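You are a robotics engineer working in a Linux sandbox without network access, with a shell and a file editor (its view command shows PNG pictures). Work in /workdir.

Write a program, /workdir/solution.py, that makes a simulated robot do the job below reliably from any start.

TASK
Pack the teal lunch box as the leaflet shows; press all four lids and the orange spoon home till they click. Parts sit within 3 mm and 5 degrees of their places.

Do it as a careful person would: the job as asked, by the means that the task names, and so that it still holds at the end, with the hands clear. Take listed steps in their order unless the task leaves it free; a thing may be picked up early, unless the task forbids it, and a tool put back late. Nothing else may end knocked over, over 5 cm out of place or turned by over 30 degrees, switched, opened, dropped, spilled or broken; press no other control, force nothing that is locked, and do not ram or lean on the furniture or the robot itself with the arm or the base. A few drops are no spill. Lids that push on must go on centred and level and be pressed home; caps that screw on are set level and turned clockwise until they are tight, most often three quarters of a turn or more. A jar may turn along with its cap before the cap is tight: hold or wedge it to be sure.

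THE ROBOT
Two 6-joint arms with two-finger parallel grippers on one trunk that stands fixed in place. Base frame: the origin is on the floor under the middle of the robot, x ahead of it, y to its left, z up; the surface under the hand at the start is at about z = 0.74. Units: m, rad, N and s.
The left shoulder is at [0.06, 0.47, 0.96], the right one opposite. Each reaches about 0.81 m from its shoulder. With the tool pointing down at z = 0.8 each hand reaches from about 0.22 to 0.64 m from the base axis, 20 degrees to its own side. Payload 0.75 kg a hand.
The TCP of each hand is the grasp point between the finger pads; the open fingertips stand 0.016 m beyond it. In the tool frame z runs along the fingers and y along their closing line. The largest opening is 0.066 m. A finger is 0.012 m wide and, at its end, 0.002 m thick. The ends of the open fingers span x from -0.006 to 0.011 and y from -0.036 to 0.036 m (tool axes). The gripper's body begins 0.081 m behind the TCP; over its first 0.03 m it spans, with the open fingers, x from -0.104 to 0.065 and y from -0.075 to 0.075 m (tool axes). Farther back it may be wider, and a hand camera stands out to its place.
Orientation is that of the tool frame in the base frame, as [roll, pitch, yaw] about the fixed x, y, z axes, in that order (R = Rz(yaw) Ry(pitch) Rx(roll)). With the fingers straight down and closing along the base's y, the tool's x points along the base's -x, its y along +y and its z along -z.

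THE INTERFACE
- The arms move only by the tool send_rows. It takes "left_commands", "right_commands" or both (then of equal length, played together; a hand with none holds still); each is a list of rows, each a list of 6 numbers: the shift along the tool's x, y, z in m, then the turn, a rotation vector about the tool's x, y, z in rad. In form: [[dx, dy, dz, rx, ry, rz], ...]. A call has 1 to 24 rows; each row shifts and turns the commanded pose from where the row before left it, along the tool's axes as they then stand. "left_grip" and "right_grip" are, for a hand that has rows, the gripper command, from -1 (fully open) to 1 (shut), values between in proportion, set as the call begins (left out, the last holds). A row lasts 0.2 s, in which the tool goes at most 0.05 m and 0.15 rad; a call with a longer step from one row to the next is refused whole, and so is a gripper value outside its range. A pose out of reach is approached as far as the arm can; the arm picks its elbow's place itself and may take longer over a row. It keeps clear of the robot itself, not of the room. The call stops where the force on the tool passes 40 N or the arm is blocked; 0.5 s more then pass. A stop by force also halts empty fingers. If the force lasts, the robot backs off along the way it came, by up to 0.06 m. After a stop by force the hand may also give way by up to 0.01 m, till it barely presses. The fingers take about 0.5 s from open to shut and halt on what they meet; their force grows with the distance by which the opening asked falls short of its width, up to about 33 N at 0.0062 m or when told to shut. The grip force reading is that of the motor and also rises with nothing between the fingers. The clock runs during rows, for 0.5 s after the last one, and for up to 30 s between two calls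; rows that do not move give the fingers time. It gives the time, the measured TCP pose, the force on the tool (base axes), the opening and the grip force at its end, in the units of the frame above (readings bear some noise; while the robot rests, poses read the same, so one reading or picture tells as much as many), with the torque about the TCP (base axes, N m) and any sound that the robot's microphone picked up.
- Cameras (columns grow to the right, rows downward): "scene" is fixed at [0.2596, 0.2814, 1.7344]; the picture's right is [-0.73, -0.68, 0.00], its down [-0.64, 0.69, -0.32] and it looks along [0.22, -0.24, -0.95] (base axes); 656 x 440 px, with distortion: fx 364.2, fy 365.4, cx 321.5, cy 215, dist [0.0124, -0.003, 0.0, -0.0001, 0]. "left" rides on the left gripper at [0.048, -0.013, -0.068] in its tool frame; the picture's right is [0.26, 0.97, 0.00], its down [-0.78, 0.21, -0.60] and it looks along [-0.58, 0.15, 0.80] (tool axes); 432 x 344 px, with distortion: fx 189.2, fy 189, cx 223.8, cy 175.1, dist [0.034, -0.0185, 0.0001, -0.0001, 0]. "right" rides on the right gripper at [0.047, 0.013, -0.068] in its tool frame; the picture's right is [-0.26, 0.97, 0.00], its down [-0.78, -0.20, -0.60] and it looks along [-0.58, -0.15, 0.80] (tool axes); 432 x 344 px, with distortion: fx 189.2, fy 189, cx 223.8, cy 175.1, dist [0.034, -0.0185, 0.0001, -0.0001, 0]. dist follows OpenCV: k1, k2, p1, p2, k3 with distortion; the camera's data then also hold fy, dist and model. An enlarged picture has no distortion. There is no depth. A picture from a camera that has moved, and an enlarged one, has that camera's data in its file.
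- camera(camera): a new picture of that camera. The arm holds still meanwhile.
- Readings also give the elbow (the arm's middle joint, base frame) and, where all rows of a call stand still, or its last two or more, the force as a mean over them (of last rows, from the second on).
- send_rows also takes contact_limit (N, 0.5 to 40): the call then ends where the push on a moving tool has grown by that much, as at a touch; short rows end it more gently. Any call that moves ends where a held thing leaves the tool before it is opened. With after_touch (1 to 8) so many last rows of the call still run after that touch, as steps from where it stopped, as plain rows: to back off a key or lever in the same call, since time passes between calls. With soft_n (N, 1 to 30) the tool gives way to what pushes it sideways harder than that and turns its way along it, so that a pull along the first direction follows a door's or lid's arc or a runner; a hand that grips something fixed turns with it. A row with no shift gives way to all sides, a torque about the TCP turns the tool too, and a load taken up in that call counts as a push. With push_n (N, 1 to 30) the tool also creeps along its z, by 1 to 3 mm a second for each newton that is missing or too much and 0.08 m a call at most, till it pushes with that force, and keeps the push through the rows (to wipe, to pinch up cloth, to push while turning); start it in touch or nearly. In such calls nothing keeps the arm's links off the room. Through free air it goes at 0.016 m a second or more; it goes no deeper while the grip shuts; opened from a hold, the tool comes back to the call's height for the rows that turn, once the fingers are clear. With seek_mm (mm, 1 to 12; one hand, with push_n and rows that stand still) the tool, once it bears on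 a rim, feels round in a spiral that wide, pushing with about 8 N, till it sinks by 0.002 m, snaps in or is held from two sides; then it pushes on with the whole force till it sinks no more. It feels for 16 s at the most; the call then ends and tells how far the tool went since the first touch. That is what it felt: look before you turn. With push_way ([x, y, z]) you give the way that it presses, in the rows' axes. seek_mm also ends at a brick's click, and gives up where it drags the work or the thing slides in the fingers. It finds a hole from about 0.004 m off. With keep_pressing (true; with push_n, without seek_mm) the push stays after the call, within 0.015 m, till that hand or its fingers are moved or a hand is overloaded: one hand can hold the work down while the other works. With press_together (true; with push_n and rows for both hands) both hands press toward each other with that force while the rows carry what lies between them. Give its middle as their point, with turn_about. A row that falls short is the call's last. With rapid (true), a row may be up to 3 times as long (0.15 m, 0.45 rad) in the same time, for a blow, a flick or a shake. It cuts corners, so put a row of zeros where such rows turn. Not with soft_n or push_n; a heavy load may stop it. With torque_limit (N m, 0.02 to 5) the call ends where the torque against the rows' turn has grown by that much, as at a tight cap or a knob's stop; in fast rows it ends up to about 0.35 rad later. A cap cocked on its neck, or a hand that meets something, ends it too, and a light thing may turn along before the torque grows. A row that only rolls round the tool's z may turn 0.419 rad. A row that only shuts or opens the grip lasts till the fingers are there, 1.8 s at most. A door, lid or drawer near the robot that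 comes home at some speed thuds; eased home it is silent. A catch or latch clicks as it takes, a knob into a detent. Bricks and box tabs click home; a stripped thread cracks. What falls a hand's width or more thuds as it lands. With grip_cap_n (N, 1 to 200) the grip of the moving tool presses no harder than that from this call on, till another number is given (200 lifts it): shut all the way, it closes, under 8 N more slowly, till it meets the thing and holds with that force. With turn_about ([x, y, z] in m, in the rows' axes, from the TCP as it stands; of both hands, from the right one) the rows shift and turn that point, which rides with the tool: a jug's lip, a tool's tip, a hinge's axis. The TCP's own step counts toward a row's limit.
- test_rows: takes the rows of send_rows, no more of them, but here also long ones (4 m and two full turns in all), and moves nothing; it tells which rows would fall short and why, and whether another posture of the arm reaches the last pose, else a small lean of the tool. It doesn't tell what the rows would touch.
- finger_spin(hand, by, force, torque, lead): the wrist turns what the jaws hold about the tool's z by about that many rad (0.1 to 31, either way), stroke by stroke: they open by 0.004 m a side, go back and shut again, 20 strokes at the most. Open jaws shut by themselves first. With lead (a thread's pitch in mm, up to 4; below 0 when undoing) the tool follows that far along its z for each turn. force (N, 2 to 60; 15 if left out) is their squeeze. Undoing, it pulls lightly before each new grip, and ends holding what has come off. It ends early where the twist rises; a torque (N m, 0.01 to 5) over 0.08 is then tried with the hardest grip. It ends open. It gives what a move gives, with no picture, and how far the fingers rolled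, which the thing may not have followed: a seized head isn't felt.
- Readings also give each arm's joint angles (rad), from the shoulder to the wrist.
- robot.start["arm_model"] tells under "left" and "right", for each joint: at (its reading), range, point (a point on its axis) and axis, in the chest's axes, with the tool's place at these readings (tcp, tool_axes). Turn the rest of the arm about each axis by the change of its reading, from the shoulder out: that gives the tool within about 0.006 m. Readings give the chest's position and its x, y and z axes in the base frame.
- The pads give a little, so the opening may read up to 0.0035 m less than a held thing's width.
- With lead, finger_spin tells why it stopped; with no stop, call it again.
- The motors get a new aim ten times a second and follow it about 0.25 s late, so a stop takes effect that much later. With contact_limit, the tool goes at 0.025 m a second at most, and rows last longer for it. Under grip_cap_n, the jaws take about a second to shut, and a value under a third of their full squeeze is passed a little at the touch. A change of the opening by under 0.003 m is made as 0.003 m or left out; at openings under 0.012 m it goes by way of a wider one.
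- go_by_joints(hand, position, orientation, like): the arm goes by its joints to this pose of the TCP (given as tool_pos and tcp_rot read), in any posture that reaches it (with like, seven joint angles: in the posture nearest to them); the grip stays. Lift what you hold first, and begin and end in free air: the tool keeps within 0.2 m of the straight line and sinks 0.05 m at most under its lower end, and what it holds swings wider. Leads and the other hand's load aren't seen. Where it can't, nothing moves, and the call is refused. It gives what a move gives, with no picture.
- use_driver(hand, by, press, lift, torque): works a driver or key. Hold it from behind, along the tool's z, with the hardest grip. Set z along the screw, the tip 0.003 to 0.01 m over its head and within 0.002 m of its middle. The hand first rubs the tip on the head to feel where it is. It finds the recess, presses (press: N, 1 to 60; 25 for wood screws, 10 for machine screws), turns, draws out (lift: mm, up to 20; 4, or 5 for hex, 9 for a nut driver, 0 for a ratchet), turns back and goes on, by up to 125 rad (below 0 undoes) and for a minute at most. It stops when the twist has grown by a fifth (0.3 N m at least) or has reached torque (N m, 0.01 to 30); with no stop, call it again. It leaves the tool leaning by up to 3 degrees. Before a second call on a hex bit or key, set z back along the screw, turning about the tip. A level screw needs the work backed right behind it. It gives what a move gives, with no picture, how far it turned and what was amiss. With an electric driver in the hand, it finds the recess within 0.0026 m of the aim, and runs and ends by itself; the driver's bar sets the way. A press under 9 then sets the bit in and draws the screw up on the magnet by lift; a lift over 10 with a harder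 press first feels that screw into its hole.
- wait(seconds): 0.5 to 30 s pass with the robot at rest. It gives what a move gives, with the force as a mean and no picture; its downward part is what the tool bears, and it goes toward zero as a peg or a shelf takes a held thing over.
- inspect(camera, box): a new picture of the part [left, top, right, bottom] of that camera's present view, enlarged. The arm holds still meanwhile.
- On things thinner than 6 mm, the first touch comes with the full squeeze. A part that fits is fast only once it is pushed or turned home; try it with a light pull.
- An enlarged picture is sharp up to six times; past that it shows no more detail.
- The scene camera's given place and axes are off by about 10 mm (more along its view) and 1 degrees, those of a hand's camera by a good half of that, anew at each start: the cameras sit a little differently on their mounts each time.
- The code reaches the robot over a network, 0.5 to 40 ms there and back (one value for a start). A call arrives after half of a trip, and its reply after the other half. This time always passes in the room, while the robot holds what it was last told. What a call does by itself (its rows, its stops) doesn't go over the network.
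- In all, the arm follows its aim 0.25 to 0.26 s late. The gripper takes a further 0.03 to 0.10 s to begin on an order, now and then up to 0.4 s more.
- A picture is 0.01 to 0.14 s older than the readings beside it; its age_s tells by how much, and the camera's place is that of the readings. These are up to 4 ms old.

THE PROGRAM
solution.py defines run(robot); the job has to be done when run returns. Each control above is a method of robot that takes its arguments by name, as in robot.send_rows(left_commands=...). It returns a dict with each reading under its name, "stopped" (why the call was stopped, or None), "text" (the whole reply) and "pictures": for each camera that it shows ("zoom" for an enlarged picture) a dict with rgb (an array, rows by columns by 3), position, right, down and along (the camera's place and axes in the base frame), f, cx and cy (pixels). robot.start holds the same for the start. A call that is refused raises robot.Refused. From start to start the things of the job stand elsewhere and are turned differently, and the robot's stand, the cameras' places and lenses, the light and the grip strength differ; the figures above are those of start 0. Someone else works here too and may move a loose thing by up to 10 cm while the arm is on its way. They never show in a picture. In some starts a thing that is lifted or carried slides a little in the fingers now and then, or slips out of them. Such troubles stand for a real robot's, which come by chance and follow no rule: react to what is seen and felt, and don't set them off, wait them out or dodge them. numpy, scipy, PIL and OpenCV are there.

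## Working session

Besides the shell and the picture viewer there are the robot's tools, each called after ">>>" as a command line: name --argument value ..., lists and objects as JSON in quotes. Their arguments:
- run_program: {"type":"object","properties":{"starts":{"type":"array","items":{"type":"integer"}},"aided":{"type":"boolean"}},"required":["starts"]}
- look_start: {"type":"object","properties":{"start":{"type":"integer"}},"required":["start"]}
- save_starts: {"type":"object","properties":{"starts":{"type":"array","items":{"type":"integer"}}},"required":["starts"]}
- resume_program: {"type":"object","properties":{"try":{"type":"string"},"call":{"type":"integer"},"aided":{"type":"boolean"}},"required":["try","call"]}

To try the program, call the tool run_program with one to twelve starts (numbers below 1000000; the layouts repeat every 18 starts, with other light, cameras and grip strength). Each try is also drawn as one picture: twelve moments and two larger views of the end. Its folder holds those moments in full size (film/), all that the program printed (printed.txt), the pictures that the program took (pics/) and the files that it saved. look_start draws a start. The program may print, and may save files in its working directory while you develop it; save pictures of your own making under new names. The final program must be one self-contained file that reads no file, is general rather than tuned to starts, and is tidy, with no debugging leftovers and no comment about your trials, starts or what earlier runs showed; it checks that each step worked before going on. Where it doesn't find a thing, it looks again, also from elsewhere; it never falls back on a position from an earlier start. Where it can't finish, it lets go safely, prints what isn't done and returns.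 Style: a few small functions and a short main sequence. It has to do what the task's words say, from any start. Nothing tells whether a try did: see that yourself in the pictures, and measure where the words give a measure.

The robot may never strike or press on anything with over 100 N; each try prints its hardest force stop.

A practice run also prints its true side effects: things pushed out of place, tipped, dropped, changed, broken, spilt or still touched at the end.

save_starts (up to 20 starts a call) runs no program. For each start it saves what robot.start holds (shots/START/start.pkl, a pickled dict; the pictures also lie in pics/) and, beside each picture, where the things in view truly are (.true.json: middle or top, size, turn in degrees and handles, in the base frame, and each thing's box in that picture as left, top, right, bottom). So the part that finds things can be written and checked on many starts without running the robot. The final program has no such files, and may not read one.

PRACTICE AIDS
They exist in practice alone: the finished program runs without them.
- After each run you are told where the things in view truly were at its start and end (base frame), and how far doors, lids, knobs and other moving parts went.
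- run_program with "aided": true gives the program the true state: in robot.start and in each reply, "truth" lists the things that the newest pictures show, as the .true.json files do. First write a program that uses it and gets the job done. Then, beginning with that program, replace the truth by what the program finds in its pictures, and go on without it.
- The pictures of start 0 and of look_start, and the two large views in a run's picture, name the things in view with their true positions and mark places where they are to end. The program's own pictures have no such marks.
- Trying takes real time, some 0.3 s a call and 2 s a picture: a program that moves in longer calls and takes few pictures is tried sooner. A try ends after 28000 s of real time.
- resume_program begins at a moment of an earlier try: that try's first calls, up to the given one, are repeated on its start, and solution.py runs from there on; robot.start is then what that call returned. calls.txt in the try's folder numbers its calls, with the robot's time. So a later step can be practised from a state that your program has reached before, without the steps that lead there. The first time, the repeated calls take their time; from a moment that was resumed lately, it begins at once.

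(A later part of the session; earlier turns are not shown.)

```bash
cd /workdir; wc -l src/*.py; cat src/10_basics.py src/20_shapes.py
```

```text
  123 src/10_basics.py
  186 src/20_shapes.py
  286 src/30_vision.py
  381 src/40_arm.py
  182 src/50_bench.py
  164 src/60_plan.py
  379 src/70_work.py
   68 src/80_jobs.py
   35 src/90_main.py
 1804 total
"""Packs the teal lunch box as its leaflet shows.

The hand cameras fit the outlines of known shapes to their pictures. This keeps one map of all things and tells where
each hand truly is in it. One hand fetches a part and puts it in while the other one watches.
"""
from collections import namedtuple
from dataclasses import astuple, dataclass, replace
from itertools import combinations, product, takewhile

import cv2
import numpy as np
from scipy.spatial import ConvexHull
from scipy.spatial.transform import Rotation

MM = 0.001
DEG = np.pi / 180
TABLE = 0.74
inv = np.linalg.inv
norm = np.linalg.norm


class Trouble(Exception):
    """A step did not work."""


class BadHold(Trouble):
    """A thing has to be set down and taken anew."""


# ---------------------------------------------------------------- poses

def turn(vector):
    return cv2.Rodrigues(np.array(vector, float))[0]


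def about_x(angle):
    return turn((angle, 0, 0))


def about_y(angle):
    return turn((0, angle, 0))


def about_z(angle):
    return turn((0, 0, angle))


def pose(position=(0, 0, 0), rotation=np.eye(3)):
    matrix = np.eye(4)
    matrix[:3, :3], matrix[:3, 3] = rotation, position
    return matrix


def flat(x, y, z, yaw=0.0):
    return pose((x, y, z), about_z(yaw))


def raised(matrix, height):
    return pose((0, 0, height)) @ matrix


def at(x=0, y=0, z=0, yaw=0, tilt=0):
    """A pose given in mm and degrees."""
    return pose(np.array([x, y, z]) * MM, about_z(yaw * DEG) @ about_y(tilt * DEG))


def about(point, rotation):
    return pose(point - rotation @ point, rotation)


def yaw_of(matrix):
    return np.arctan2(matrix[1, 0] - matrix[0, 1], matrix[0, 0] + matrix[1, 1])


def wrap(angle, period=2 * np.pi):
    return (angle + period / 2) % period - period / 2


def apply(matrix, points):
    return np.asarray(points) @ matrix[:3, :3].T + matrix[:3, 3]


def apply_each(matrices, points):
    return points @ matrices[..., :3, :3].swapaxes(-1, -2) + matrices[..., None, :3, 3]


def offset(a, b):
    """Shift and turn, in the outer axes, that lead from pose a to pose b."""
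    return np.concatenate([b[:3, 3] - a[:3, 3], Rotation.from_matrix(b[:3, :3] @ a[:3, :3].T).as_rotvec()])


def moved(a, step):
    return pose(a[:3, 3] + step[:3], turn(step[3:]) @ a[:3, :3])


def spread(*values):
    """Three lengths in mm and three angles in degrees, in m and rad."""
    return np.array(values, float) * np.repeat([MM, DEG], 3)


def grid(reaches, steps):
    """Points about the origin, so far along each axis and so far apart."""
    axes = [np.arange(-(reach // step), reach // step + 1) * step for reach, step in np.broadcast(reaches, steps)]
    return np.stack(np.meshgrid(*axes), -1).reshape(-1, len(axes))


class Frame:
    """A pose, in the room or in a parent frame."""

    found = True

    def __init__(self, local, parent=None):
        self.local, self.parent = local, parent

    @property
    def pose(self):
        return self.local if self.parent is None else self.parent.pose @ self.local

    def chain(self):
        return [self] + (self.parent.chain() if self.parent else [])

    def attach(self, parent):
        self.local, self.parent = (inv(parent.pose) @ self.pose if parent else self.pose), parent


# ---------------------------------------------------------------- shapes, in mm from the middle of a thing's foot

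class Piece:
    """A convex solid. If it has a colour, its outline is looked for, from the height floor up.

    Within its halo, the edges of other things can't be told from its own.
    """

    def __init__(self, points, colour=None, solid=True, floor=-np.inf, halo=0):
        self.points, self.colour, self.floor, self.halo = np.vstack(points) * MM, colour, floor * MM, halo * MM
        self.middle = (self.points.min(0) + self.points.max(0)) / 2
        self.radius = norm(self.points - self.middle, axis=1).max()
        self.planes = np.unique(ConvexHull(self.points).equations.round(7), axis=0) if solid else None

    def edges(self, spacing):
        """Points along the solid's edges, and across its faces."""
        pairs = {tuple(sorted(pair)) for face in ConvexHull(self.points).simplices for pair in combinations(face, 2)}
        return np.vstack([np.linspace(a, b, int(norm(b - a) / spacing) + 2) for a, b in self.points[list(pairs)]])

    def cut(self, depths):
        """Its part in front of a plane, given how far its points lie before that."""
        front, back = depths > 0, depths <= 0
        share = (depths[front, None] / (depths[front, None] - depths[back]))[..., None]
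        crossings = self.points[front, None] * (1 - share) + self.points[back] * share
        return np.vstack([self.points[front], crossings.reshape(-1, 3)])

    def corners(self, pixels):
        return cv2.convexHull(pixels.astype(np.float32), returnPoints=False)[:, 0]

    def hides(self, eye, points, foreign):
        rays = points - eye
        hidden = norm(np.cross(rays, self.middle - eye), axis=1) < (self.radius + self.halo) * norm(rays, axis=1)
        normals = self.planes[:, :3]
        slope = rays[hidden] @ normals.T + 1e-12
        crossing = -(normals @ eye + self.planes[:, 3] + 0.3 * MM - self.halo * foreign[hidden, None]) / slope
        hidden[hidden] = np.where(slope < 0, crossing, 0).max(1) < np.where(slope > 0, crossing, 1).min(1).clip(max=1)
        return hidden


class Line(Piece):
    """A closed edge, with its colour on the left as seen from above."""

    def __init__(self, points, colour):
        super().__init__(points, colour, solid=False)

    def cut(self, depths):
        ahead, deeper = np.roll(self.points, -1, 0), np.roll(depths, -1)
        crossings = self.points + (ahead - self.points) * (depths / (depths - deeper + 1e-12))[:, None]
        return np.stack([self.points, crossings], 1)[np.c_[depths > 0, depths * deeper < 0]]

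    def corners(self, pixels):
        return np.arange(len(pixels))[::-1]


class Space(Piece):
    """Room to be kept out of, which hides nothing."""

    def hides(self, eye, points, foreign):
        return np.zeros(len(points), bool)


class Body(Frame):
    """A thing. It looks the same after a turn by period degrees; if ends is 2, only details tell one end from the other."""

    def __init__(self, name, pieces, period=360, ends=1):
        super().__init__(np.eye(4))
        self.name, self.pieces, self.period, self.ends, self.found = name, pieces, period * DEG, ends, False
        self.symmetries = np.array([at(yaw=yaw) for yaw in range(0, 360, period)])
        self.points = np.vstack([piece.points for piece in pieces])
        self.radius = norm(self.points[:, :2], axis=1).max()
        self.middle = np.array([0, 0, self.points[:, 2].max() / 2])


def circle(radius, z, x=0, y=0):
    angles = np.arange(48) * np.pi / 24
    return np.c_[x + radius * np.cos(angles), y + radius * np.sin(angles), np.full(48, z)]


def rounded(length, width, radius, z):
    angles = (np.arange(4)[:, None] + np.linspace(0, 1, 4)).ravel() * np.pi / 2
    centres = np.repeat([(1, 1), (-1, 1), (-1, -1), (1, -1)], 4, axis=0) * (length / 2 - radius, width / 2 - radius)
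    return np.c_[centres + radius * np.c_[np.cos(angles), np.sin(angles)], np.full(16, z)]


def slab(length, width, radius, *levels):
    """A rounded block; each level is a height and how far the sides stand in there."""
    return [rounded(length - 2 * inset, width - 2 * inset, max(radius - inset, 0.1), z) for z, inset in levels]


def lathe(*levels):
    return [circle(radius, z) for z, radius in levels]


def block(xs, ys, zs):
    return list(product(xs, ys, zs))


def box_shape():
    pieces = [Piece(slab(228, 158, 5.6, (1, 0), (57.8, 0.2)), "teal", solid=False, floor=15),
              Line(rounded(227.6, 157.6, 5.4, 57.8), "bright"), Line(rounded(222.4, 152.4, 2.8, 57.8)[::-1], "bright"),
              Line(rounded(222.4, 152.4, 2.8, 57.8)[::-1], "lit"), Line(rounded(227.6, 157.6, 5.4, 0.5), "any"), Piece(block((-111, 111), (-76, 76), (0, 4)))]
    for side in (1, -1):
        pieces += [Piece(block([111 * side], (-77, 77), (0, 57.8)) + block([113.8 * side], (-74, 74), (0, 57.8))),
                   Piece(block((-112, 112), [76 * side], (0, 57.8)) + block((-109, 109), [78.8 * side], (0, 57.8))),
                   Piece(block((107 * side, 111 * side), (8, 17), (4, 50))),
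                   Piece(block((17.5 + 16 * side, 26.5 + 16 * side), (-76, -72), (4, 50)))]
    return pieces + [Line(circle(r, z, x, 45), "any") for x in (-70, 0, 70) for r, z in ((23.25, 4.3), (25.06, 8.1))]


def divider_shape(length, ribs=()):
    half = length / 2
    top = [(-half, -1.5, 46), (half, -1.5, 46), (half, 1.5, 46), (-half, 1.5, 46)]
    return ([Piece(block((-half, half), (-1.5, 1.5), (0, 46)), "cream"), Line(top, "bright")]
            + [Piece(block((x - 1, x + 1), (-5.5, -1), (0, 39)), "any") for x in ribs])


def box_lid_shape():
    clips = [block((30 * end, 38 * end), (-50 + 6.3 * side, -50 + 9.3 * side), (9, 17.6)) for end in (1, -1) for side in (1, -1)]
    return [Piece(slab(232, 162, 7.7, (6, 0.5), (6.5, 0), (8.5, 0), (9, 0.5)), "teal", halo=2.5),
            Line(rounded(231.4, 161.4, 7.4, 8.7), "bright"), Line(rounded(231.6, 161.6, 7.5, 6.2), "bright"),
            Piece(slab(222, 152, 4, (0, 2), (2, 0), (6, 0))), Line(rounded(220, 150, 4, 1), "any"),
            Piece(slab(89.7, 16.1, 2.5, (9, 0), (25, 0), (26.4, 0.6), (27, 2)), "cream"),
            Piece(block((-50.4, -47), (-59, -41), (9, 16.3)), "cream")] + [Piece(clip, "cream") for clip in clips]


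def spoon_shape():
    bowl = np.vstack(lathe((0, 4), (1.5, 8.2), (4, 11.7), (7.5, 14.9), (9.3, 16))) * (1.36, 1, 1) + (45.3, 0, 0)
    return [Piece(block((-66.6, 25), (-5.9, 5.9), (0.2, 9.8)), "orange"), Piece(bowl, "orange")]


def pot_shape(colour):
    return [Piece(lathe((0, 21.2), (1.2, 22.4), (39.3, 25), (40, 24.4)), colour)]


def pot_lid_shape(colour):
    return [Piece(lathe((0, 28.5), (10, 28.5), (11, 27.5)), colour)]


def burrito_shape():
    """Only the upper part of the foil looks silver; the rest mirrors what is around it."""
    def roll(height, *levels):
        half = np.vstack(lathe(*levels))[:, [2, 0, 1]] + (0, 0, height)
        return [half, half * (-1, 1, 1)]
    return [Space(roll(18, (39.5, 18.6), (49.7, 15.1), (53.3, 4)), "any"), Piece(roll(21, (43, 15), (48, 13), (50, 9)), "foil")]


def ice_shape():
    return [Piece(slab(72, 20, 3, (0, 3), (0.9, 0.9), (3, 0), (42, 0), (44.1, 0.9), (45, 3)), "blue")]


def mandarin_shape():
    return [Piece(lathe(*zip((0, 2, 6, 12, 18, 25, 31, 35, 37), (12, 18, 22.6, 24.85, 25, 24.2, 21.5, 16, 10))), "orange")]


def tray_shape(width, colour):
    rims = [block((side * width / 2, side * (width / 2 - 6)), (-168, 168), (0, 11)) for side in (1, -1)]
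    rims += [block((4 - width / 2, width / 2 - 4), (side * 172, side * 166), (0, 11)) for side in (1, -1)]
    return [Piece(slab(width, 344, 14, (1, 0), (9, 0)), colour, solid=False), Piece(slab(width, 344, 14, (0, 0), (4, 0))), *map(Space, rims)]


def surroundings_shape(width, inward):
    """Around a tray whose y leads away from the robot: the table's edge, the leaflet behind it, and others' things beside it."""
    along = (-inward * (width / 2 + 200), inward * (width / 2 + 300))
    blocks = [block(along, (-400, -205), (0, 3)), block((along[0], -inward * (width / 2 + 40)), (-172, 210), (0, 60))]
    return [Space(corners) for corners in blocks + [block(along, (207 + 20 * k, 400), (0, 60 + 60 * k)) for k in range(4)]]


def finger_section(side, behind):
    """The corners of a finger so far behind its tip, in the tool's axes and with the fingers shut."""
    return block((-1.04 - 0.34 * behind, 8.6 + 0.206 * behind),
                 (side * (0.1 + 0.088 * behind), side * (1.6 + 0.43 * behind)), [16 - behind])


def finger_shape(side):
    return [Piece(finger_section(side, 0) + finger_section(side, 34), "dark"),
            Piece(block((-15, 18), (side * 1, side * 19), [-16]) + block((-33, 30), (side * 2, side * 28), (-34, -66)))]


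def forearm_shape():
    return [Piece(block((-45, 45), (-45, 45), (-40, 340)))]


def palm_shape():
    return [Piece(block((-104, 65), (-75, 75), (-130, -81))), Piece(block((-45, 45), (-45, 45), (-260, -130)))]
```

```bash
cd /workdir; cat src/30_vision.py
```

```text
# ---------------------------------------------------------------- fitting shapes to pictures

HUES = {  # each colour's range, as a stretch in the plane of warmth and greenness
    "green": (0.2 + 0.55j, 0.95 + 0.68j), "red": (0.85 - 0.28j, 2.1 - 0.4j), "yellow": (1.35 + 0.45j, 2.6 + 0.95j),
    "orange": (1.35 + 0.14j, 2.6 + 0.3j), "wood": (0.6 + 0.08j, 1.1 + 0.15j), "foil": (0.02j, 0.3 + 0.05j),
}
FOIL_GRAIN = 2 * MM  # how ragged the edge of crumpled foil looks
DETAILS = "any", "lit"  # the colours of faint edges, which are looked for only once the rest fits
CHANCE = np.random.default_rng(0)

Outline = namedtuple("Outline", "body piece points normals grain")


def likeness(rgb, colour):
    """A measure that is higher by one or more on a thing of this colour than beside it."""
    red, green, blue = np.moveaxis(np.log(rgb + 8), -1, 0)
    if colour in ("bright", "lit"):
        return 8 * green
    if colour == "dark":
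        return -3 * np.maximum(red, np.maximum(green, blue))
    if colour == "teal":
        return 4.5 * np.minimum(green - red, 0.6)
    if colour == "blue":
        return 5 * np.minimum(blue - green, 0.4)
    if colour == "cream":
        return 2.5 * red + 5 * np.minimum(red - blue, 0.45)
    start, end = HUES[colour]
    hue = red - blue + 1j * (green - (red + blue) / 2) - start
    return -2 * np.log(np.abs(hue - (hue / (end - start)).real.clip(0, 1) * (end - start)) + 0.15)


class Picture:
    """An undistorted picture and the frame of the camera that took it."""

    def __init__(self, data, camera):
        self.rgb = cv2.GaussianBlur(data["rgb"].astype(np.float32), (0, 0), 0.7)
        self.f, self.centre, self.camera = data["f"], np.array([data["cx"], data["cy"]]), camera
        self.size = np.array(self.rgb.shape[1::-1])
        self.maps = {}

    def project(self, points):
        local = apply(inv(self.camera.pose), points)
        depth = np.maximum(local[..., 2], 5 * MM)
        return local[..., :2] / depth[..., None] * self.f + self.centre, depth

    def contains(self, pixels):
        return ((pixels > 3) & (pixels < self.size - 4)).all(-1)

    def likeness(self, colour, x, y):
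        if colour not in self.maps:
            self.maps[colour] = likeness(self.rgb, colour).astype(np.float32).ravel()
        column, row = (np.clip(value + 0.5, 0, size - 1).astype(np.int32) for value, size in zip((x, y), self.size))
        return self.maps[colour].take(row * self.size[0] + column)


def outline(picture, body, piece, spacing):
    """Points along a piece's outline, in the body's frame, with their outward normals in the picture."""
    place = body.pose
    points = piece.cut(apply(inv(picture.camera.pose) @ place, piece.points)[:, 2] - 25 * MM)
    if len(points) < 3:
        return Outline(body, piece, points[:0], points[:0, :2], 1)
    pixels, depth = picture.project(apply(place, points))
    first = piece.corners(pixels)
    second = np.roll(first, -1)
    steps = pixels[second] - pixels[first]
    lengths = norm(steps, axis=1).clip(1e-9, 3000)
    lengths *= np.sqrt(50 / lengths).clip(0.5, 1)  # a long edge tells little more than a short one
    ends = np.cumsum(lengths)
    along = np.arange(spacing / 2, ends[-1], spacing)
    side = np.searchsorted(ends, along)
    a, b, share = first[side], second[side], 1 - (ends[side] - along) / lengths[side]
    share = (share * depth[a] / (share * depth[a] + (1 - share) * depth[b]))[:, None]
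    normals = steps[side][:, ::-1] * (1, -1) / norm(steps[side], axis=1)[:, None]
    grain = max(1, FOIL_GRAIN * picture.f / depth.mean()) if piece.colour == "foil" else 1
    samples = (1 - share) * points[a] + share * points[b]
    keep = samples[:, 2] > piece.floor
    if piece.colour in ("bright", "lit"):  # a top is brighter than its wall where that is in sight, and elsewhere may be lit
        rays, ways = samples - apply(inv(place), picture.camera.pose[:3, 3]), points[b] - points[a]
        keep = (np.cross(ways, rays)[:, 2] < -0.1 * norm(ways, axis=1) * norm(rays, axis=1)) == (piece.colour == "bright")
    return Outline(body, piece, samples[keep], normals[keep], grain)


def trace(picture, bodies, scene, fine=False, spacing=5, crop=True):
    """The outlines of bodies, as far as the scene leaves them in sight."""
    lines = [outline(picture, body, piece, spacing) for body in bodies for piece in body.pieces
             if piece.colour and (fine or piece.colour not in DETAILS)]
    world = np.vstack([np.zeros((0, 3))] + [apply(line.body.pose, line.points) for line in lines])
    seen = picture.contains(picture.project(world)[0]) | (not crop)
    owners = np.array([id(line.body) for line in lines for _ in line.points])
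    for body in scene:
        back = inv(body.pose)
        eye, local = apply(back, picture.camera.pose[:3, 3]), apply(back, world)
        for piece in body.pieces:
            if piece.planes is not None:
                seen[seen] = ~piece.hides(eye, local[seen], owners[seen] != id(body))
    keeps = np.split(seen, np.cumsum([len(line.points) for line in lines]))
    return [line._replace(points=line.points[keep], normals=line.normals[keep]) for line, keep in zip(lines, keeps) if keep.any()]


def tint(picture, body):
    """How much the inside of a body's outline speaks for or against it by its colour, from about -1 to 1."""
    piece = body.pieces[-1]
    x, y = picture.project(apply(body.pose, 0.7 * piece.points + 0.3 * piece.middle))[0].T
    return picture.likeness(piece.colour, x, y).mean() - 2.5 if piece.colour in HUES else 0


def contrast(picture, lines, shifts, margin, count):
    """For each shift of the lines, the share of about count of their points that lie within margin of a fitting edge."""
    back = inv(picture.camera.pose)
    every = max(1, sum(len(line.points) for line in lines) // count)
    total, used, first = np.zeros(len(shifts)), 0, 0
    for line in lines:
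        points, normals = line.points[first::every], line.normals[first::every].astype(np.float32)
        first = (first - len(line.points)) % every
        local = apply(back @ line.body.pose, points).astype(np.float32)
        x, y, z = (a[:, None] + b for a, b in zip((shifts @ back[:3, :3].T).astype(np.float32).T, local.T))
        scale = np.float32(picture.f) / np.maximum(z, 0.02)
        x, y = x * scale + np.float32(picture.centre[0]), y * scale + np.float32(picture.centre[1])
        dx, dy = normals.T * np.float32(margin * line.grain)
        inside, outside = (picture.likeness(line.piece.colour, x + k * dx, y + k * dy) for k in (-1, 1))
        total, used = total + np.clip(inside - outside, -0.3, 1).sum(1), used + len(points)
    return total / max(used, 1)


def best_shifts(sights, shifts, margin, usual=np.inf):
    """The shifts that lay lines best on pictures, with their scores, best first. A sight is a picture, lines and a sign."""
    def score(width, count):
        sizes = [np.sqrt(sum(len(line.points) for line in lines)) for _, lines, _ in sights]
        return sum(size * contrast(picture, lines, sign * shifts, width, count + 2 * len(lines))
                   for size, (picture, lines, sign) in zip(sizes, sights)) / max(sum(sizes), 1) - 0.03 * (norm(shifts, axis=1) / usual) ** 2
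    shifts = shifts[np.argsort(-score(margin, 12))[:60 + len(shifts) // 30]]
    scores = (score(margin, 130) + 0.3 * score(margin / 2, 130)) / 1.3
    order = np.argsort(-scores)
    return shifts[order], scores[order]


def find_edges(picture, line, reach):
    """For each point of a line, how many pixels outside it the three likeliest edges lie, and how clear they are (0 to 1)."""
    pixels, normals = picture.project(apply(line.body.pose, line.points))[0], line.normals * line.grain
    steps = np.arange(-reach - 3.5, reach + 3.6, 0.5)
    ray = pixels[:, None] + steps[:, None] * normals[:, None]
    profile = sum(cv2.remap(picture.rgb, (ray + aside * normals[:, None, ::-1] * (1, -1)).astype(np.float32), None,
                            cv2.INTER_LINEAR, borderMode=cv2.BORDER_REPLICATE) for aside in (-1.5, 0, 1.5)) / 3
    slope = norm(profile[:, 8:-4] - profile[:, 4:-8], axis=2) / (profile[:, 6:-6].max(2) + 40)
    fall = np.ones_like(slope)
    if line.piece.colour != "any":
        like = likeness(profile, line.piece.colour)
        fall = np.clip(like[:, 2:-10] - like[:, 10:-2], 0, 1)
        if line.piece.colour == "foil":
            slope = np.maximum(like[:, 4:-8] - like[:, 8:-4], 0) / 6
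    low, top, high, fall = slope[:, :-2], slope[:, 1:-1], slope[:, 2:], fall[:, 1:-1]
    clarity = np.minimum(top / 0.1, 1) * np.clip(2 * fall - 0.3, 0, 1)
    clarity *= (top >= low) & (top > high) & (clarity > 0.3)
    shifts = steps[7:-7] + 0.25 * np.clip((high - low) / np.maximum(2 * top - low - high, 1e-6), -1, 1)
    best = np.argsort(-clarity * np.sqrt(top) * np.exp(-0.5 * (steps[7:-7] / reach) ** 2))[:, :3]
    return np.take_along_axis(shifts, best, 1), np.take_along_axis(clarity, best, 1)


def sensitivity(picture, line):
    """By how many pixels a line's points move outward as they shift and turn about the origin."""
    world, normals = apply(line.body.pose, line.points), line.normals / line.grain
    pixels, depth = picture.project(world)
    slope = np.c_[normals * picture.f, -((pixels - picture.centre) * normals).sum(1)] / depth[:, None]
    slope = slope @ picture.camera.pose[:3, :3].T
    return np.c_[slope, np.cross(world, slope)]


def lever(frame):
    """The shift and turn about the origin that a small step of a frame amounts to."""
    axes = frame.parent.pose[:3, :3] if frame.parent else np.eye(3)
    return np.block([[axes, np.cross(frame.pose[:3, 3], axes, axis=0)], [np.zeros((3, 3)), axes]])


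@dataclass
class Match:
    """How an outline agrees with pictures: the hits among the count of its main points, and the same with its details."""
    hits: int = 0
    count: int = 0
    all_hits: int = 0
    all_count: int = 0

    def __add__(self, other):
        return Match(*np.add(astuple(self), astuple(other)))

    @property
    def share(self):
        return max(self.hits / (self.count + 4), 0.9 * self.all_hits / (self.all_count + 4))

    @property
    def merit(self):
        return 1.5 * self.all_hits - 0.5 * self.all_count


def total(matches, bodies):
    return sum((matches[body] for body in bodies if body in matches), Match())


class Guess:
    """Frames that may be moved, each with how far off its present pose may be. Steps count in these spreads."""

    def __init__(self, spreads):
        self.frames, self.spreads = list(spreads), np.array(list(spreads.values()))
        self.poses = self.present()

    def offsets(self):
        steps = [offset(first, frame.local) for first, frame in zip(self.poses, self.frames)]
        return (steps / np.maximum(self.spreads, 1e-9) * (self.spreads > 0)).ravel()

    def slopes(self, sights):
        """By how many pixels the points of lines in pictures move outward with each step."""
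        levers = [lever(frame) * spreads for frame, spreads in zip(self.frames, self.spreads)]
        return np.vstack([sensitivity(picture, line) @ np.hstack([
            ((frame in line.body.chain()) - (frame in picture.camera.chain())) * matrix
            for frame, matrix in zip(self.frames, levers)]) for picture, line in sights])

    def move(self, steps):
        for frame, step in zip(self.frames, steps.reshape(-1, 6) * self.spreads):
            frame.local = moved(frame.local, step)

    def present(self):
        return [frame.local for frame in self.frames]

    def restore(self, poses):
        for frame, local in zip(self.frames, poses):
            frame.local = local

    def undo(self):
        self.restore(self.poses)


def surprise(offsets):
    """How many points on edges it takes to make such offsets believable. Large ones do happen, as when a thing slips."""
    return 8 * np.log1p(offsets ** 2 / 4).sum(-1)


def settle(slopes, edges, clarity, offsets, trials, scales):
    """Draws each trial step toward the edges that are near it. Gives the best one, and its stiffness."""
    for scale in scales:
        misses = edges - (trials @ slopes.T)[..., None]
        weights = clarity / (1 + (misses / scale) ** 2) ** 2 / max(1, scale) ** 2
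        weights *= weights == weights.max(-1, keepdims=True)
        springs = 1.5 / (1 + (offsets + trials) ** 2 / 4)
        stiffness = (slopes.T * weights.sum(-1)[:, None]) @ slopes + springs[:, None] * np.eye(len(offsets))
        pull = (weights * misses).sum(-1) @ slopes - springs * (offsets + trials)
        trials = trials + np.linalg.solve(stiffness, pull[..., None])[..., 0]
    gains = (clarity / (1 + (edges - (trials @ slopes.T)[..., None]) ** 2)).max(-1).sum(-1)
    best = (gains - surprise(offsets + trials)).argmax()
    return trials[best], stiffness[best]


def search(slopes, edges, clarity, offsets, scales, leaps):
    """The step that lays most points on edges. In a leap, points that lie on none are tried on those around them."""
    step, stiffness = settle(slopes, edges, clarity, offsets, np.zeros((1, len(offsets))), scales)
    for _ in range(leaps):
        misses = edges - (slopes @ step)[:, None]
        ways = np.linalg.solve(stiffness, slopes.T).T
        play = (ways * slopes).sum(1, keepdims=True) + 0.001
        odds = np.cumsum(clarity * np.sqrt(play.clip(max=4)) * ((np.abs(misses) < 1.3) * clarity == 0).all(1, keepdims=True))
        rows, which = np.unravel_index(np.searchsorted(odds, odds[-1] * CHANCE.random(24)), edges.shape)
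        ways = ways[rows] / play[rows] * misses[rows, which, None]
        step, stiffness = settle(slopes, edges, clarity, offsets, step + np.vstack([0 * step, ways]), (3, 2, 1.4, 1))
    return step


def fit(pictures, bodies, scene, guess, rounds=((6, 0), (4, 0), (2, 0), (2, 0))):
    """Moves the frames of a guess till the bodies fit the pictures, and tells how well each body then matches.

    Each round has a reach in pixels and a number of leaps.
    """
    matches = {body: Match() for body in bodies}
    for reach, leaps in rounds:
        sights = [(picture, line) for picture in pictures for line in trace(picture, bodies, scene, fine=reach <= 10)]
        if not sights:
            return matches
        edges, clarity = map(np.vstack, zip(*(find_edges(*sight, reach) for sight in sights)))
        slopes, offsets = guess.slopes(sights), guess.offsets()
        step, used = -offsets, slopes.any(0)
        step[used] = search(slopes[:, used], edges, clarity, offsets[used], min(reach, 8) * np.array([0.6, 0.4, 0.3]), leaps)
        guess.move(step)
    hits = ((np.abs(edges - (slopes @ step)[:, None]) < 1.3) & (clarity > 0)).any(1)
    for (_, line), good in zip(sights, np.split(hits, np.cumsum([len(line.points) for _, line in sights]))):
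        main = line.piece.colour not in DETAILS
        matches[line.body] += Match(main * good.sum(), main * len(good), good.sum(), len(good))
    return matches
```

```bash
cd /workdir; cat src/40_arm.py
```

```text
# ---------------------------------------------------------------- arms and hands

FAST, GENTLE, SLOW = 0.2, 0.06, 0.025  # m/s
TIP = np.array([3.8, 0, 16]) * MM  # the point between the fingertips
WIDE_OPEN = 65.9 * MM
ARM_JOINTS = np.array([1, 1, 1, 0, 0, 0])
WRIST_BAND = 0.009  # the wrist moves in jerks of about this size


class Link:
    """The robot's controls, with a count of the clicks that it has heard."""

    def __init__(self, robot):
        self.robot, self.start, self.clicks = robot, robot.start, 0

    def call(self, control, **arguments):
        try:
            reply = getattr(self.robot, control)(**arguments)
        except self.robot.Refused as refusal:
            raise Trouble(f"the robot refused: {refusal}") from refusal
        self.clicks += any(sound in str(reply.get("heard")) for sound in ("snap", "click"))
        return reply


class Arm:
    """Kinematics of one arm, and moves that allow for the sag and the friction of its joints. Poses are as read."""

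    STIFFNESS = np.array([43, 230, 180, 12, 60, 10])
    LEAD = np.array([[-5, -23, -7, -8, -12, -5], [5, 6, 15, 5, -2, 7]]) * 1e-3  # of a falling and a rising joint's aim

    def __init__(self, robot, side):
        self.robot, self.side, self.sign = robot, side, 1 if side == "right" else -1
        model = robot.start["arm_model"][side]
        shoulder, elbow, wrist = np.array(model["point"])[[1, 3, 5]]
        self.shoulder = shoulder + robot.start["chest position"]
        self.upper, self.fore, self.length = norm(elbow - shoulder), norm(wrist - elbow), norm(model["tcp"] - wrist)
        self.bend = np.arctan2(norm((elbow - shoulder)[:2]), (elbow - shoulder)[2]) - model["at"][1]
        self.limits = np.delete(model["range"], 2, axis=0).T
        self.lead = self.LEAD
        self.note(robot.start)
        self.command = self.read

    def note(self, reply):
        """Takes the joint angles from both kinds of reading."""
        joints = np.delete(reply[self.side + "_joint angles"], 2)
        tool = pose(reply[self.side + "_tool_pos"], Rotation.from_euler("xyz", reply[self.side + "_tcp_rot"]).as_matrix())
        weights = np.repeat([3, 0.6], 3)
        slopes = self.jacobian(joints) * weights[:, None]
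        self.q = joints + np.linalg.solve(slopes.T @ slopes + np.eye(6), slopes.T @ (weights * offset(self.forward(joints), tool)))
        self.read, self.width = self.forward(self.q), reply[self.side + "_grip_width"]

    def forward(self, q):
        base = about_z(self.sign * q[0])
        upper, fore = base @ about_y(q[1] + self.bend), base @ about_y(q[1] + q[2])
        tool = fore @ about_z(self.sign * q[3]) @ about_y(q[4]) @ about_z(self.sign * q[5])
        return pose(self.shoulder + self.upper * upper[:, 2] + self.fore * fore[:, 2] + self.length * tool[:, 2], tool)

    def jacobian(self, q, spot=(0, 0, 0)):
        """How a spot on the tool shifts and turns with each joint."""
        here, *near = (self.forward(q + step) @ pose(spot) for step in 1e-5 * np.eye(7, 6, -1))
        return np.array([offset(here, there) for there in near]).T / 1e-5

    def solve(self, tool):
        """Joint angles for a tool pose, with the arm stretched toward it if it is too far."""
        to_wrist = tool[:3, 3] - self.length * tool[:3, 2] - self.shoulder
        heading, distance = np.arctan2(to_wrist[1], to_wrist[0]), norm(to_wrist)
        slope = np.arctan2(norm(to_wrist[:2]), to_wrist[2])
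        upper, fore = (np.arccos(min((a * a + distance ** 2 - b * b) / (2 * a * distance), 1))
                       for a, b in ((self.upper, self.fore), (self.fore, self.upper)))
        m = (about_z(heading) @ about_y(slope + fore)).T @ tool[:3, :3]
        return np.array([self.sign * heading, slope - upper - self.bend, upper + fore + self.bend,
                         self.sign * np.arctan2(m[1, 2], m[0, 2]), np.arccos(min(m[2, 2], 1)),
                         self.sign * np.arctan2(m[2, 1], -m[2, 0])])

    def slack(self, q):
        """How far the joints stay from their ends, from a stretched arm and from a straight wrist."""
        return min((q - self.limits[0]).min(), (self.limits[1] - q).min(), (q[2] - self.bend - 0.12) / 2, q[4] - 0.15)

    def nearest(self, tool):
        """Joint angles for a tool pose that is drawn toward the shoulder as far as it is out of reach."""
        inward = (self.shoulder - tool[:3, 3]) * (1, 1, 0)
        for share in np.arange(0, 0.3, 0.002):
            q = self.solve(pose(share * inward) @ tool)
            if q[1] < self.limits[1, 1] - 0.015 and q[2] > self.bend + 0.14:
                break
        return q

    def way(self, start, goal, speed):
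        """Joint angles, row by row, for a straight way on which the tool turns about the vertical as its wrist allows."""
        shift, change = goal[:3, 3] - start[:3, 3], goal[:3, :3] @ start[:3, :3].T
        short = yaw_of(change)
        tilt, ways = Rotation.from_matrix(about_z(-short) @ change).as_rotvec(), []
        for spin in (short, short - np.copysign(2 * np.pi, short))[:1 + (abs(short) > 0.05)]:
            count = int(max(norm(shift), 0.3 * (abs(spin) + norm(tilt))) / (0.2 * speed)) + 1
            steps = np.r_[0.5, np.ones(count - 1), 0.5] if speed > SLOW else np.ones(count)
            ways.append([self.nearest(pose(start[:3, 3] + s * shift, about_z(s * spin) @ turn(s * tilt) @ start[:3, :3]))
                         for s in np.cumsum(steps) / count])
        return min(ways, key=lambda way: np.abs(np.diff([self.solve(start)] + way, axis=0)).sum())

    def send(self, aims, **options):
        """Commands these joint angles, row by row."""
        rows = []
        for aim in aims:
            step = offset(self.command, self.forward(np.clip(aim, self.limits[0] + 0.004, self.limits[1] - 0.004)))
            parts = int(max(norm(step[:3]) / 0.049, norm(step[3:]) / 0.148)) + 1
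            for _ in range(parts):
                rows.append((step.reshape(2, 3) @ self.command[:3, :3] / parts).ravel().tolist())
                self.command = moved(self.command, step / parts)
        for first in range(0, len(rows), 24):
            reply = self.robot.call("send_rows", **{self.side + "_commands": rows[first:first + 24]}, **options)
            self.note(reply)
            if reply["stopped"]:
                self.command = self.read
                raise Trouble(f"the {self.side} arm was stopped: {reply['stopped']}")

    def aims(self, way):
        """For each step of a way, aims that lead the joints by what they need to turn in that sense; and the last senses.

        Where the shoulder or the elbow turns back in a slow move, its friction is first taken up gently.
        """
        steps, aim, last, sense = [], self.solve(self.command), self.q, np.zeros(6)
        for q in way:
            step = (q - last) * (np.abs(q - last) > 0.001)
            sense = np.where(step != 0, np.sign(step), sense)
            lead = np.where(sense > 0, self.lead[1], self.lead[0])
            slack = np.where(sense != 0, last + lead - aim, 0)
            gently = np.abs(slack[1:3]).max() > 0.014 and np.abs(step[:3]).max() < 0.025
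            steps.append([aim + share * slack for share in (0.4, 0.75, 1) if gently] + [np.where(sense != 0, q + lead, aim)])
            aim, last = steps[-1][-1], last + step
        return steps, sense

    def steady(self, way, spot, wrist, band):
        """The way of a spot on the tool, with a wrist that keeps its angles while they are within band of the right ones."""
        slopes, steadied = self.jacobian(way[-1], spot)[:3, :3], []
        for q in way:
            wrist = np.clip(wrist, q[3:] - band, q[3:] + band)
            arm, place = q[:3], apply(self.forward(q), spot)
            for _ in range(3):
                arm = arm + np.linalg.solve(slopes, place - apply(self.forward(np.r_[arm, wrist]), spot))
                arm[2] = max(arm[2], self.bend + 0.1)
            steadied.append(np.r_[arm, wrist])
        return np.array(steadied)

    def swoop(self, top, goal, spot, wrist):
        """Comes down from top to goal with the wrist at these angles, and learns the other joints' leads from how it ends."""
        descent = [self.nearest(top)] + self.way(top, goal, SLOW)
        for _ in range(3):
            wrong = np.abs(wrist - self.q[3:]) > WRIST_BAND
            if wrong.any() or norm((apply(self.read, spot) - apply(top, spot))[:2]) > 4 * MM:
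                way = self.way(self.read, top, GENTLE)
                way.append(self.steady(descent[:1], spot, np.where(wrong, wrist, self.q[3:]), np.inf)[0])
                self.follow(np.vstack([self.steady(way[:-1], spot, self.q[3:], 0.06), way[-1]]), learn=np.r_[0, 0, 0, wrong])
        ascent, descent = (self.steady(way, spot, self.q[3:], np.inf) for way in (self.way(self.read, top, GENTLE), descent))
        way = np.vstack([ascent, descent[[0, 0, 0]], descent])
        if abs(descent[-1, 0] - self.q[0]) < 0.0006:
            way[:, 0] = self.q[0]
        else:
            way[len(ascent):, 0] = descent[-1, 0]
            way[len(ascent):len(ascent) + 3, 0] -= (0.014, 0.014, 0.007)
        self.follow(way, learn=ARM_JOINTS)

    def follow(self, way, learn=0):
        """Goes along a way. The joints to learn adapt their leads to how they end."""
        steps, sense = self.aims(way)
        self.send(sum(steps, []) + steps[-1][-1:])
        change = 0.7 * learn * np.clip(way[-1] - self.q, -0.012, 0.012) * np.array([sense < 0, sense > 0])
        self.lead = np.clip(self.lead + change, self.LEAD - 0.018, self.LEAD + 0.018)

    def relax(self):
        """Takes all strain off the tool where it stands."""
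        self.send(np.linspace(self.solve(self.command), self.q + self.LEAD.mean(0), 4)[1:])

    def press(self, force, spot):
        """Presses down with a spot on the tool, harder and harder, till something clicks or gives way."""
        lag = -self.jacobian(self.q, spot)[2] / self.STIFFNESS
        start, clicks, height = self.q + self.LEAD.mean(0), self.robot.clicks, apply(self.read, spot)[2]
        try:
            for newtons in np.arange(4, force + 1, 4):
                self.send([start + (newtons - 2) * lag, start + newtons * lag])
                if self.robot.clicks > clicks or apply(self.read, spot)[2] < height - 18 * MM:
                    break
        except Trouble:
            pass  # the robot's own limit on force has ended the push
        self.relax()


class Eye:
    """A camera on a tool, whose pose in the map is in some doubt, from 0 to 1."""

    def mount(self, robot, side, tool):
        self.robot, self.side, self.lens, self.load = robot, side, robot.start["pictures"][side], None
        axes = Rotation.from_matrix(np.transpose([self.lens[key] for key in ("right", "down", "along")])).as_matrix()
        place = pose(self.lens["position"], axes)
        self.tool = tool or Frame(place)
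        self.camera = Frame(inv(self.tool.pose) @ place, self.tool)

    def picture(self, points=None):
        """A picture of the whole view, or of the part of it that shows these points."""
        whole = Picture(self.lens, self.camera)
        size, middle = whole.size, whole.size / 2
        if points is not None:
            pixels = np.clip(whole.project(points)[0], 0, size)
            size = size * np.clip(((np.ptp(pixels, axis=0) + 10 + 24 * self.doubt) / size).max(), 0.25, 1)
            middle = np.clip((pixels.min(0) + pixels.max(0)) / 2, size / 2, whole.size - size / 2)
        box = np.round(np.r_[middle - size / 2, middle + size / 2]).astype(int).tolist()
        return Picture(self.robot.call("inspect", camera=self.side, box=box)["pictures"]["zoom"], self.camera)


class Overhead(Eye):
    """The fixed camera above the table."""

    def __init__(self, robot):
        self.mount(robot, "scene", None)
        self.doubt, self.fingers = 1, []

    def spread(self):
        return spread(4, 4, 12, 0.25, 0.25, 0.8) * (0.2 + self.doubt)

    def trust(self, doubt):
        self.doubt = doubt


class Hand(Arm, Eye):
    """An arm with its gripper and camera. Poses are those of the map: the bias is what the readings lack."""

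    OPENINGS = (0, 4, 15.8, 33.1, 50, 65.9), (1, 0.9, 0.5, 0, -0.5, -1)

    def __init__(self, robot, side):
        self.memories, self.tool = [(np.eye(4), np.zeros(6), 1.0)], Frame(np.eye(4))  # readings with their bias and its doubt
        self.fingers, self.palm = [Body("finger", finger_shape(way)) for way in (1, -1)], Body("palm", palm_shape())
        self.parts = self.fingers + [self.palm]
        self.edges = [np.vstack([piece.edges(spacing) for piece in part.pieces])
                      for part, spacing in zip(self.parts, (4 * MM, 4 * MM, 12 * MM))]
        for part in self.parts:
            part.parent = self.tool
        self.forearm, self.mount_known = Body("forearm", forearm_shape()), False
        super().__init__(robot, side)
        self.mount(robot, side, self.tool)

    def note(self, reply):
        super().note(reply)
        self.bias, self.doubt = self.recall(self.read)
        self.tool.local = moved(self.read, self.bias)
        for finger, way in zip(self.fingers, (1, -1)):
            finger.local = pose((0, way * self.width / 2, 0))
        axes = about_z(self.sign * self.q[0]) @ about_y(self.q[1] + self.q[2] + np.pi)
        self.forearm.local = pose(apply(self.tool.pose, (0, 0, -self.length)), axes)

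    def recall(self, tool):
        """The bias that was seen nearest to a tool pose, and the doubt in it."""
        readings, biases, doubts = map(np.array, zip(*self.memories))
        doubts += 4 * norm((readings - tool)[:, :3, 3], axis=1) + 0.5 * norm((readings - tool)[:, :3, :3], axis=(1, 2))
        return biases[doubts.argmin()], min(doubts.min(), 1)

    def spread(self):
        """How far off the tool's pose may be."""
        return spread(8, 8, 8, 1.8, 1.8, 1.8) * (0.12 + self.doubt)

    def trust(self, doubt):
        """Takes the tool's fitted pose as true, with some doubt left. What was seen before counts for less."""
        self.bias, self.doubt = offset(self.read, self.tool.local), doubt
        self.memories = [(read, bias, max(old, 0.4, doubt) + 0.002) for read, bias, old in self.memories] + [(self.read, self.bias, doubt)]

    def reading(self, tool):
        return moved(tool, -self.recall(moved(tool, -self.bias))[0])

    def hull(self, width=None):
        """Points all over the gripper and its load, in the tool's axes."""
        half = (0, (self.width if width is None else width) / 2, 0)
        parts = [self.edges[0] + half, self.edges[1] - half, self.edges[2]]
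        if self.load and width is None:
            parts += [apply(self.load.local, piece.edges(4 * MM)) for piece in self.load.pieces if piece.planes is not None]
        return np.vstack(parts)

    def strain(self, tools):
        """What it costs to take each of these tool poses: little, unless the arm is stretched or the wrist straight or wound up."""
        to_wrist = tools[..., :3, 3] - self.length * tools[..., :3, 2] - self.bias[:3] - self.shoulder
        distance, span = norm(to_wrist[..., :2], axis=-1), norm(to_wrist, axis=-1)
        roll, lean = ((to_wrist[..., :2] * tools[..., :2, axis]).sum(-1) / distance for axis in (0, 2))
        roll /= norm(tools[..., :2, 0], axis=-1)
        fore = np.arccos(np.minimum((self.fore ** 2 + span ** 2 - self.upper ** 2) / (2 * self.fore * span), 1))
        bend = np.arctan2(-lean, -tools[..., 2, 2]) + np.pi - np.arctan2(distance, to_wrist[..., 2]) - fore
        return ((np.maximum(distance - 0.535, 0) / 0.025) ** 2 + (np.maximum(0.5 - bend, 0) / 0.1) ** 2 + 0.3 * (1 + roll)
                + 40 * ((distance > 0.59) | (roll > 0.85) | (bend < 0.2)))

    def route(self, goals, speed):
        stops = [self.read] + [self.reading(goal) for goal in goals]
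        return [self.way(start, goal, speed) for start, goal in zip(stops, stops[1:])]

    def go(self, *goals, speed=GENTLE):
        self.follow(sum(self.route(goals, speed), []))

    def approach(self, top, goal, onward, spot, play):
        """Comes down on goal the same slow way again and again, till a spot on the tool ends within play of its place.

        The wrist is already set for the onward pose, so that it need not move on the way there.
        """
        for _ in range(4):
            self.swoop(self.reading(top), self.reading(goal), spot, self.nearest(self.reading(onward))[3:])
            if self.miss(goal, spot) < play:
                break
        if self.miss(goal, spot) > 7 * MM:
            raise BadHold(f"the {self.side} hand does not get to where it should")

    def miss(self, goal, spot):
        """How far a spot on the tool lies from where it would with the tool at goal. Height counts for less."""
        return norm((apply(self.tool.pose, spot) - apply(goal, spot)) * (1, 1, 0.3))

    def lower(self, spot, *goals):
        """Brings a spot on the tool down through the goals in short stages. Tells whether nothing held it up."""
        stages = [stage for way in self.route(goals, SLOW) for stage in np.array_split(way, (len(way) + 1) // 2)]
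        still = np.abs(stages[-1][-1] - self.q)[3:].max() < 3.5 * WRIST_BAND
        way = self.steady(np.vstack(stages), spot, self.q[3:], np.inf if still else 1.5 * WRIST_BAND)
        way[:, 0] = np.where(np.maximum.accumulate(np.abs(way[:, 0] - self.q[0])) < 0.002, self.q[0], way[:, 0])
        steps, slopes, trim = self.aims(way)[0], self.jacobian(way[-1], spot)[:3, :3], np.zeros(3)
        for stage in stages:
            self.send([aim + np.r_[np.linalg.solve(slopes, trim), 0, 0, 0] for _ in stage for aim in steps.pop(0)])
            miss = apply(self.forward(stage[-1]), spot) - apply(self.read, spot)
            if miss[2] < -5 * MM:
                return False
            trim = np.clip(trim + 0.6 * miss, -3 * MM, 3 * MM)
        return True

    def wriggle(self, spot, goal, sway):
        """Takes a spot on the tool a short way down, while the arm's turn and the wrist's bend sway it to and fro."""
        way = self.steady(np.linspace(self.q, self.nearest(self.reading(goal)), 21)[1:], spot, self.q[3:], np.inf)
        swing = np.linalg.solve(self.jacobian(self.q, spot)[:2, [0, 4]], sway[:2])
        way[:, [0, 4]] += np.outer(np.sin(np.arange(1, 21) * np.pi / 4), swing)
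        self.follow(way)

    def draw(self, spot, shift, force):
        """Draws a spot on the tool a short way sideways, while it bears down on something with this force."""
        slopes = self.jacobian(self.q, spot)[:3]
        give, goal = slopes.T / self.STIFFNESS[:, None], apply(self.read, spot) + shift
        way = self.q + np.r_[np.linalg.solve(slopes[:, :3], shift), 0, 0, 0]
        lead = np.where(np.abs(way - self.q) > 0.001, np.where(way > self.q, self.lead[1], self.lead[0]), self.LEAD.mean(0))
        push = np.array([0, 0, -force])
        self.send(np.linspace(self.solve(self.command), way + lead + give @ push, 5)[1:])
        for _ in range(16):
            miss = goal - apply(self.read, spot)
            if miss @ shift < 0.4 * MM * norm(shift):
                break
            push = push + 0.6 * np.linalg.solve(slopes @ give, np.minimum(miss, (1, 1, 0)))
            self.send([way + lead + give @ np.clip(push, (-3, -3, -force - 1.5), 3)])
        self.relax()

    def shift(self, goal, spot):
        """Takes a spot on the tool a short way, with a still wrist."""
        self.follow(self.steady(self.route([goal], SLOW)[0], spot, self.q[3:], np.inf))

    def holds(self, width):
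        return max(width - 5 * MM, 0.9 * MM) < self.width < width + 4 * MM

    def grip(self, width, squeeze=200):
        order = float(np.interp(width / MM, *self.OPENINGS))
        self.send([self.solve(self.command)] * (3 if squeeze > 8 else 9), grip_cap_n=squeeze, **{self.side + "_grip": order})

    def view(self, spot, distance, elevation, aside=0):
        """The tool pose from which the camera sees spot clear of the fingers, drawn toward the shoulder if need be."""
        x, y, _ = spot - self.shoulder
        eye = spot - distance * about_z(np.arctan2(y, x) + aside * DEG) @ about_y(elevation * DEG)[:, 0]
        for _ in range(30):
            x, y, z = spot - eye
            rotation = about_z(np.arctan2(y, x)) @ about_y(np.pi / 2 + np.arctan2(-z, np.hypot(x, y)) + 17 * DEG)
            tool = pose(eye - rotation @ self.camera.local[:3, 3], rotation)
            if self.slack(self.solve(self.reading(tool))) > 0.15:
                break
            eye = eye + 0.04 * (self.shoulder + (0.2, 0, 0.15) - eye)
        return tool

    def find_mount(self):
        """Finds from the empty fingers how the camera sits on the gripper."""
        picture = self.picture()
        guess, lines = Guess({self.camera: spread(5, 5, 5, 0.4, 0.4, 0.4)}), trace(picture, self.fingers, self.parts, spacing=2)
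        shifts, _ = best_shifts([(picture, lines, 1)], grid([15 * MM] * 3, 1.2 * MM), 3)
        self.camera.local = pose(-shifts[0] @ self.tool.pose[:3, :3]) @ self.camera.local
        self.mount_known = min(match.share for match in fit([picture], self.fingers, self.parts, guess).values()) > 0.55
        if not self.mount_known:
            guess.undo()
```

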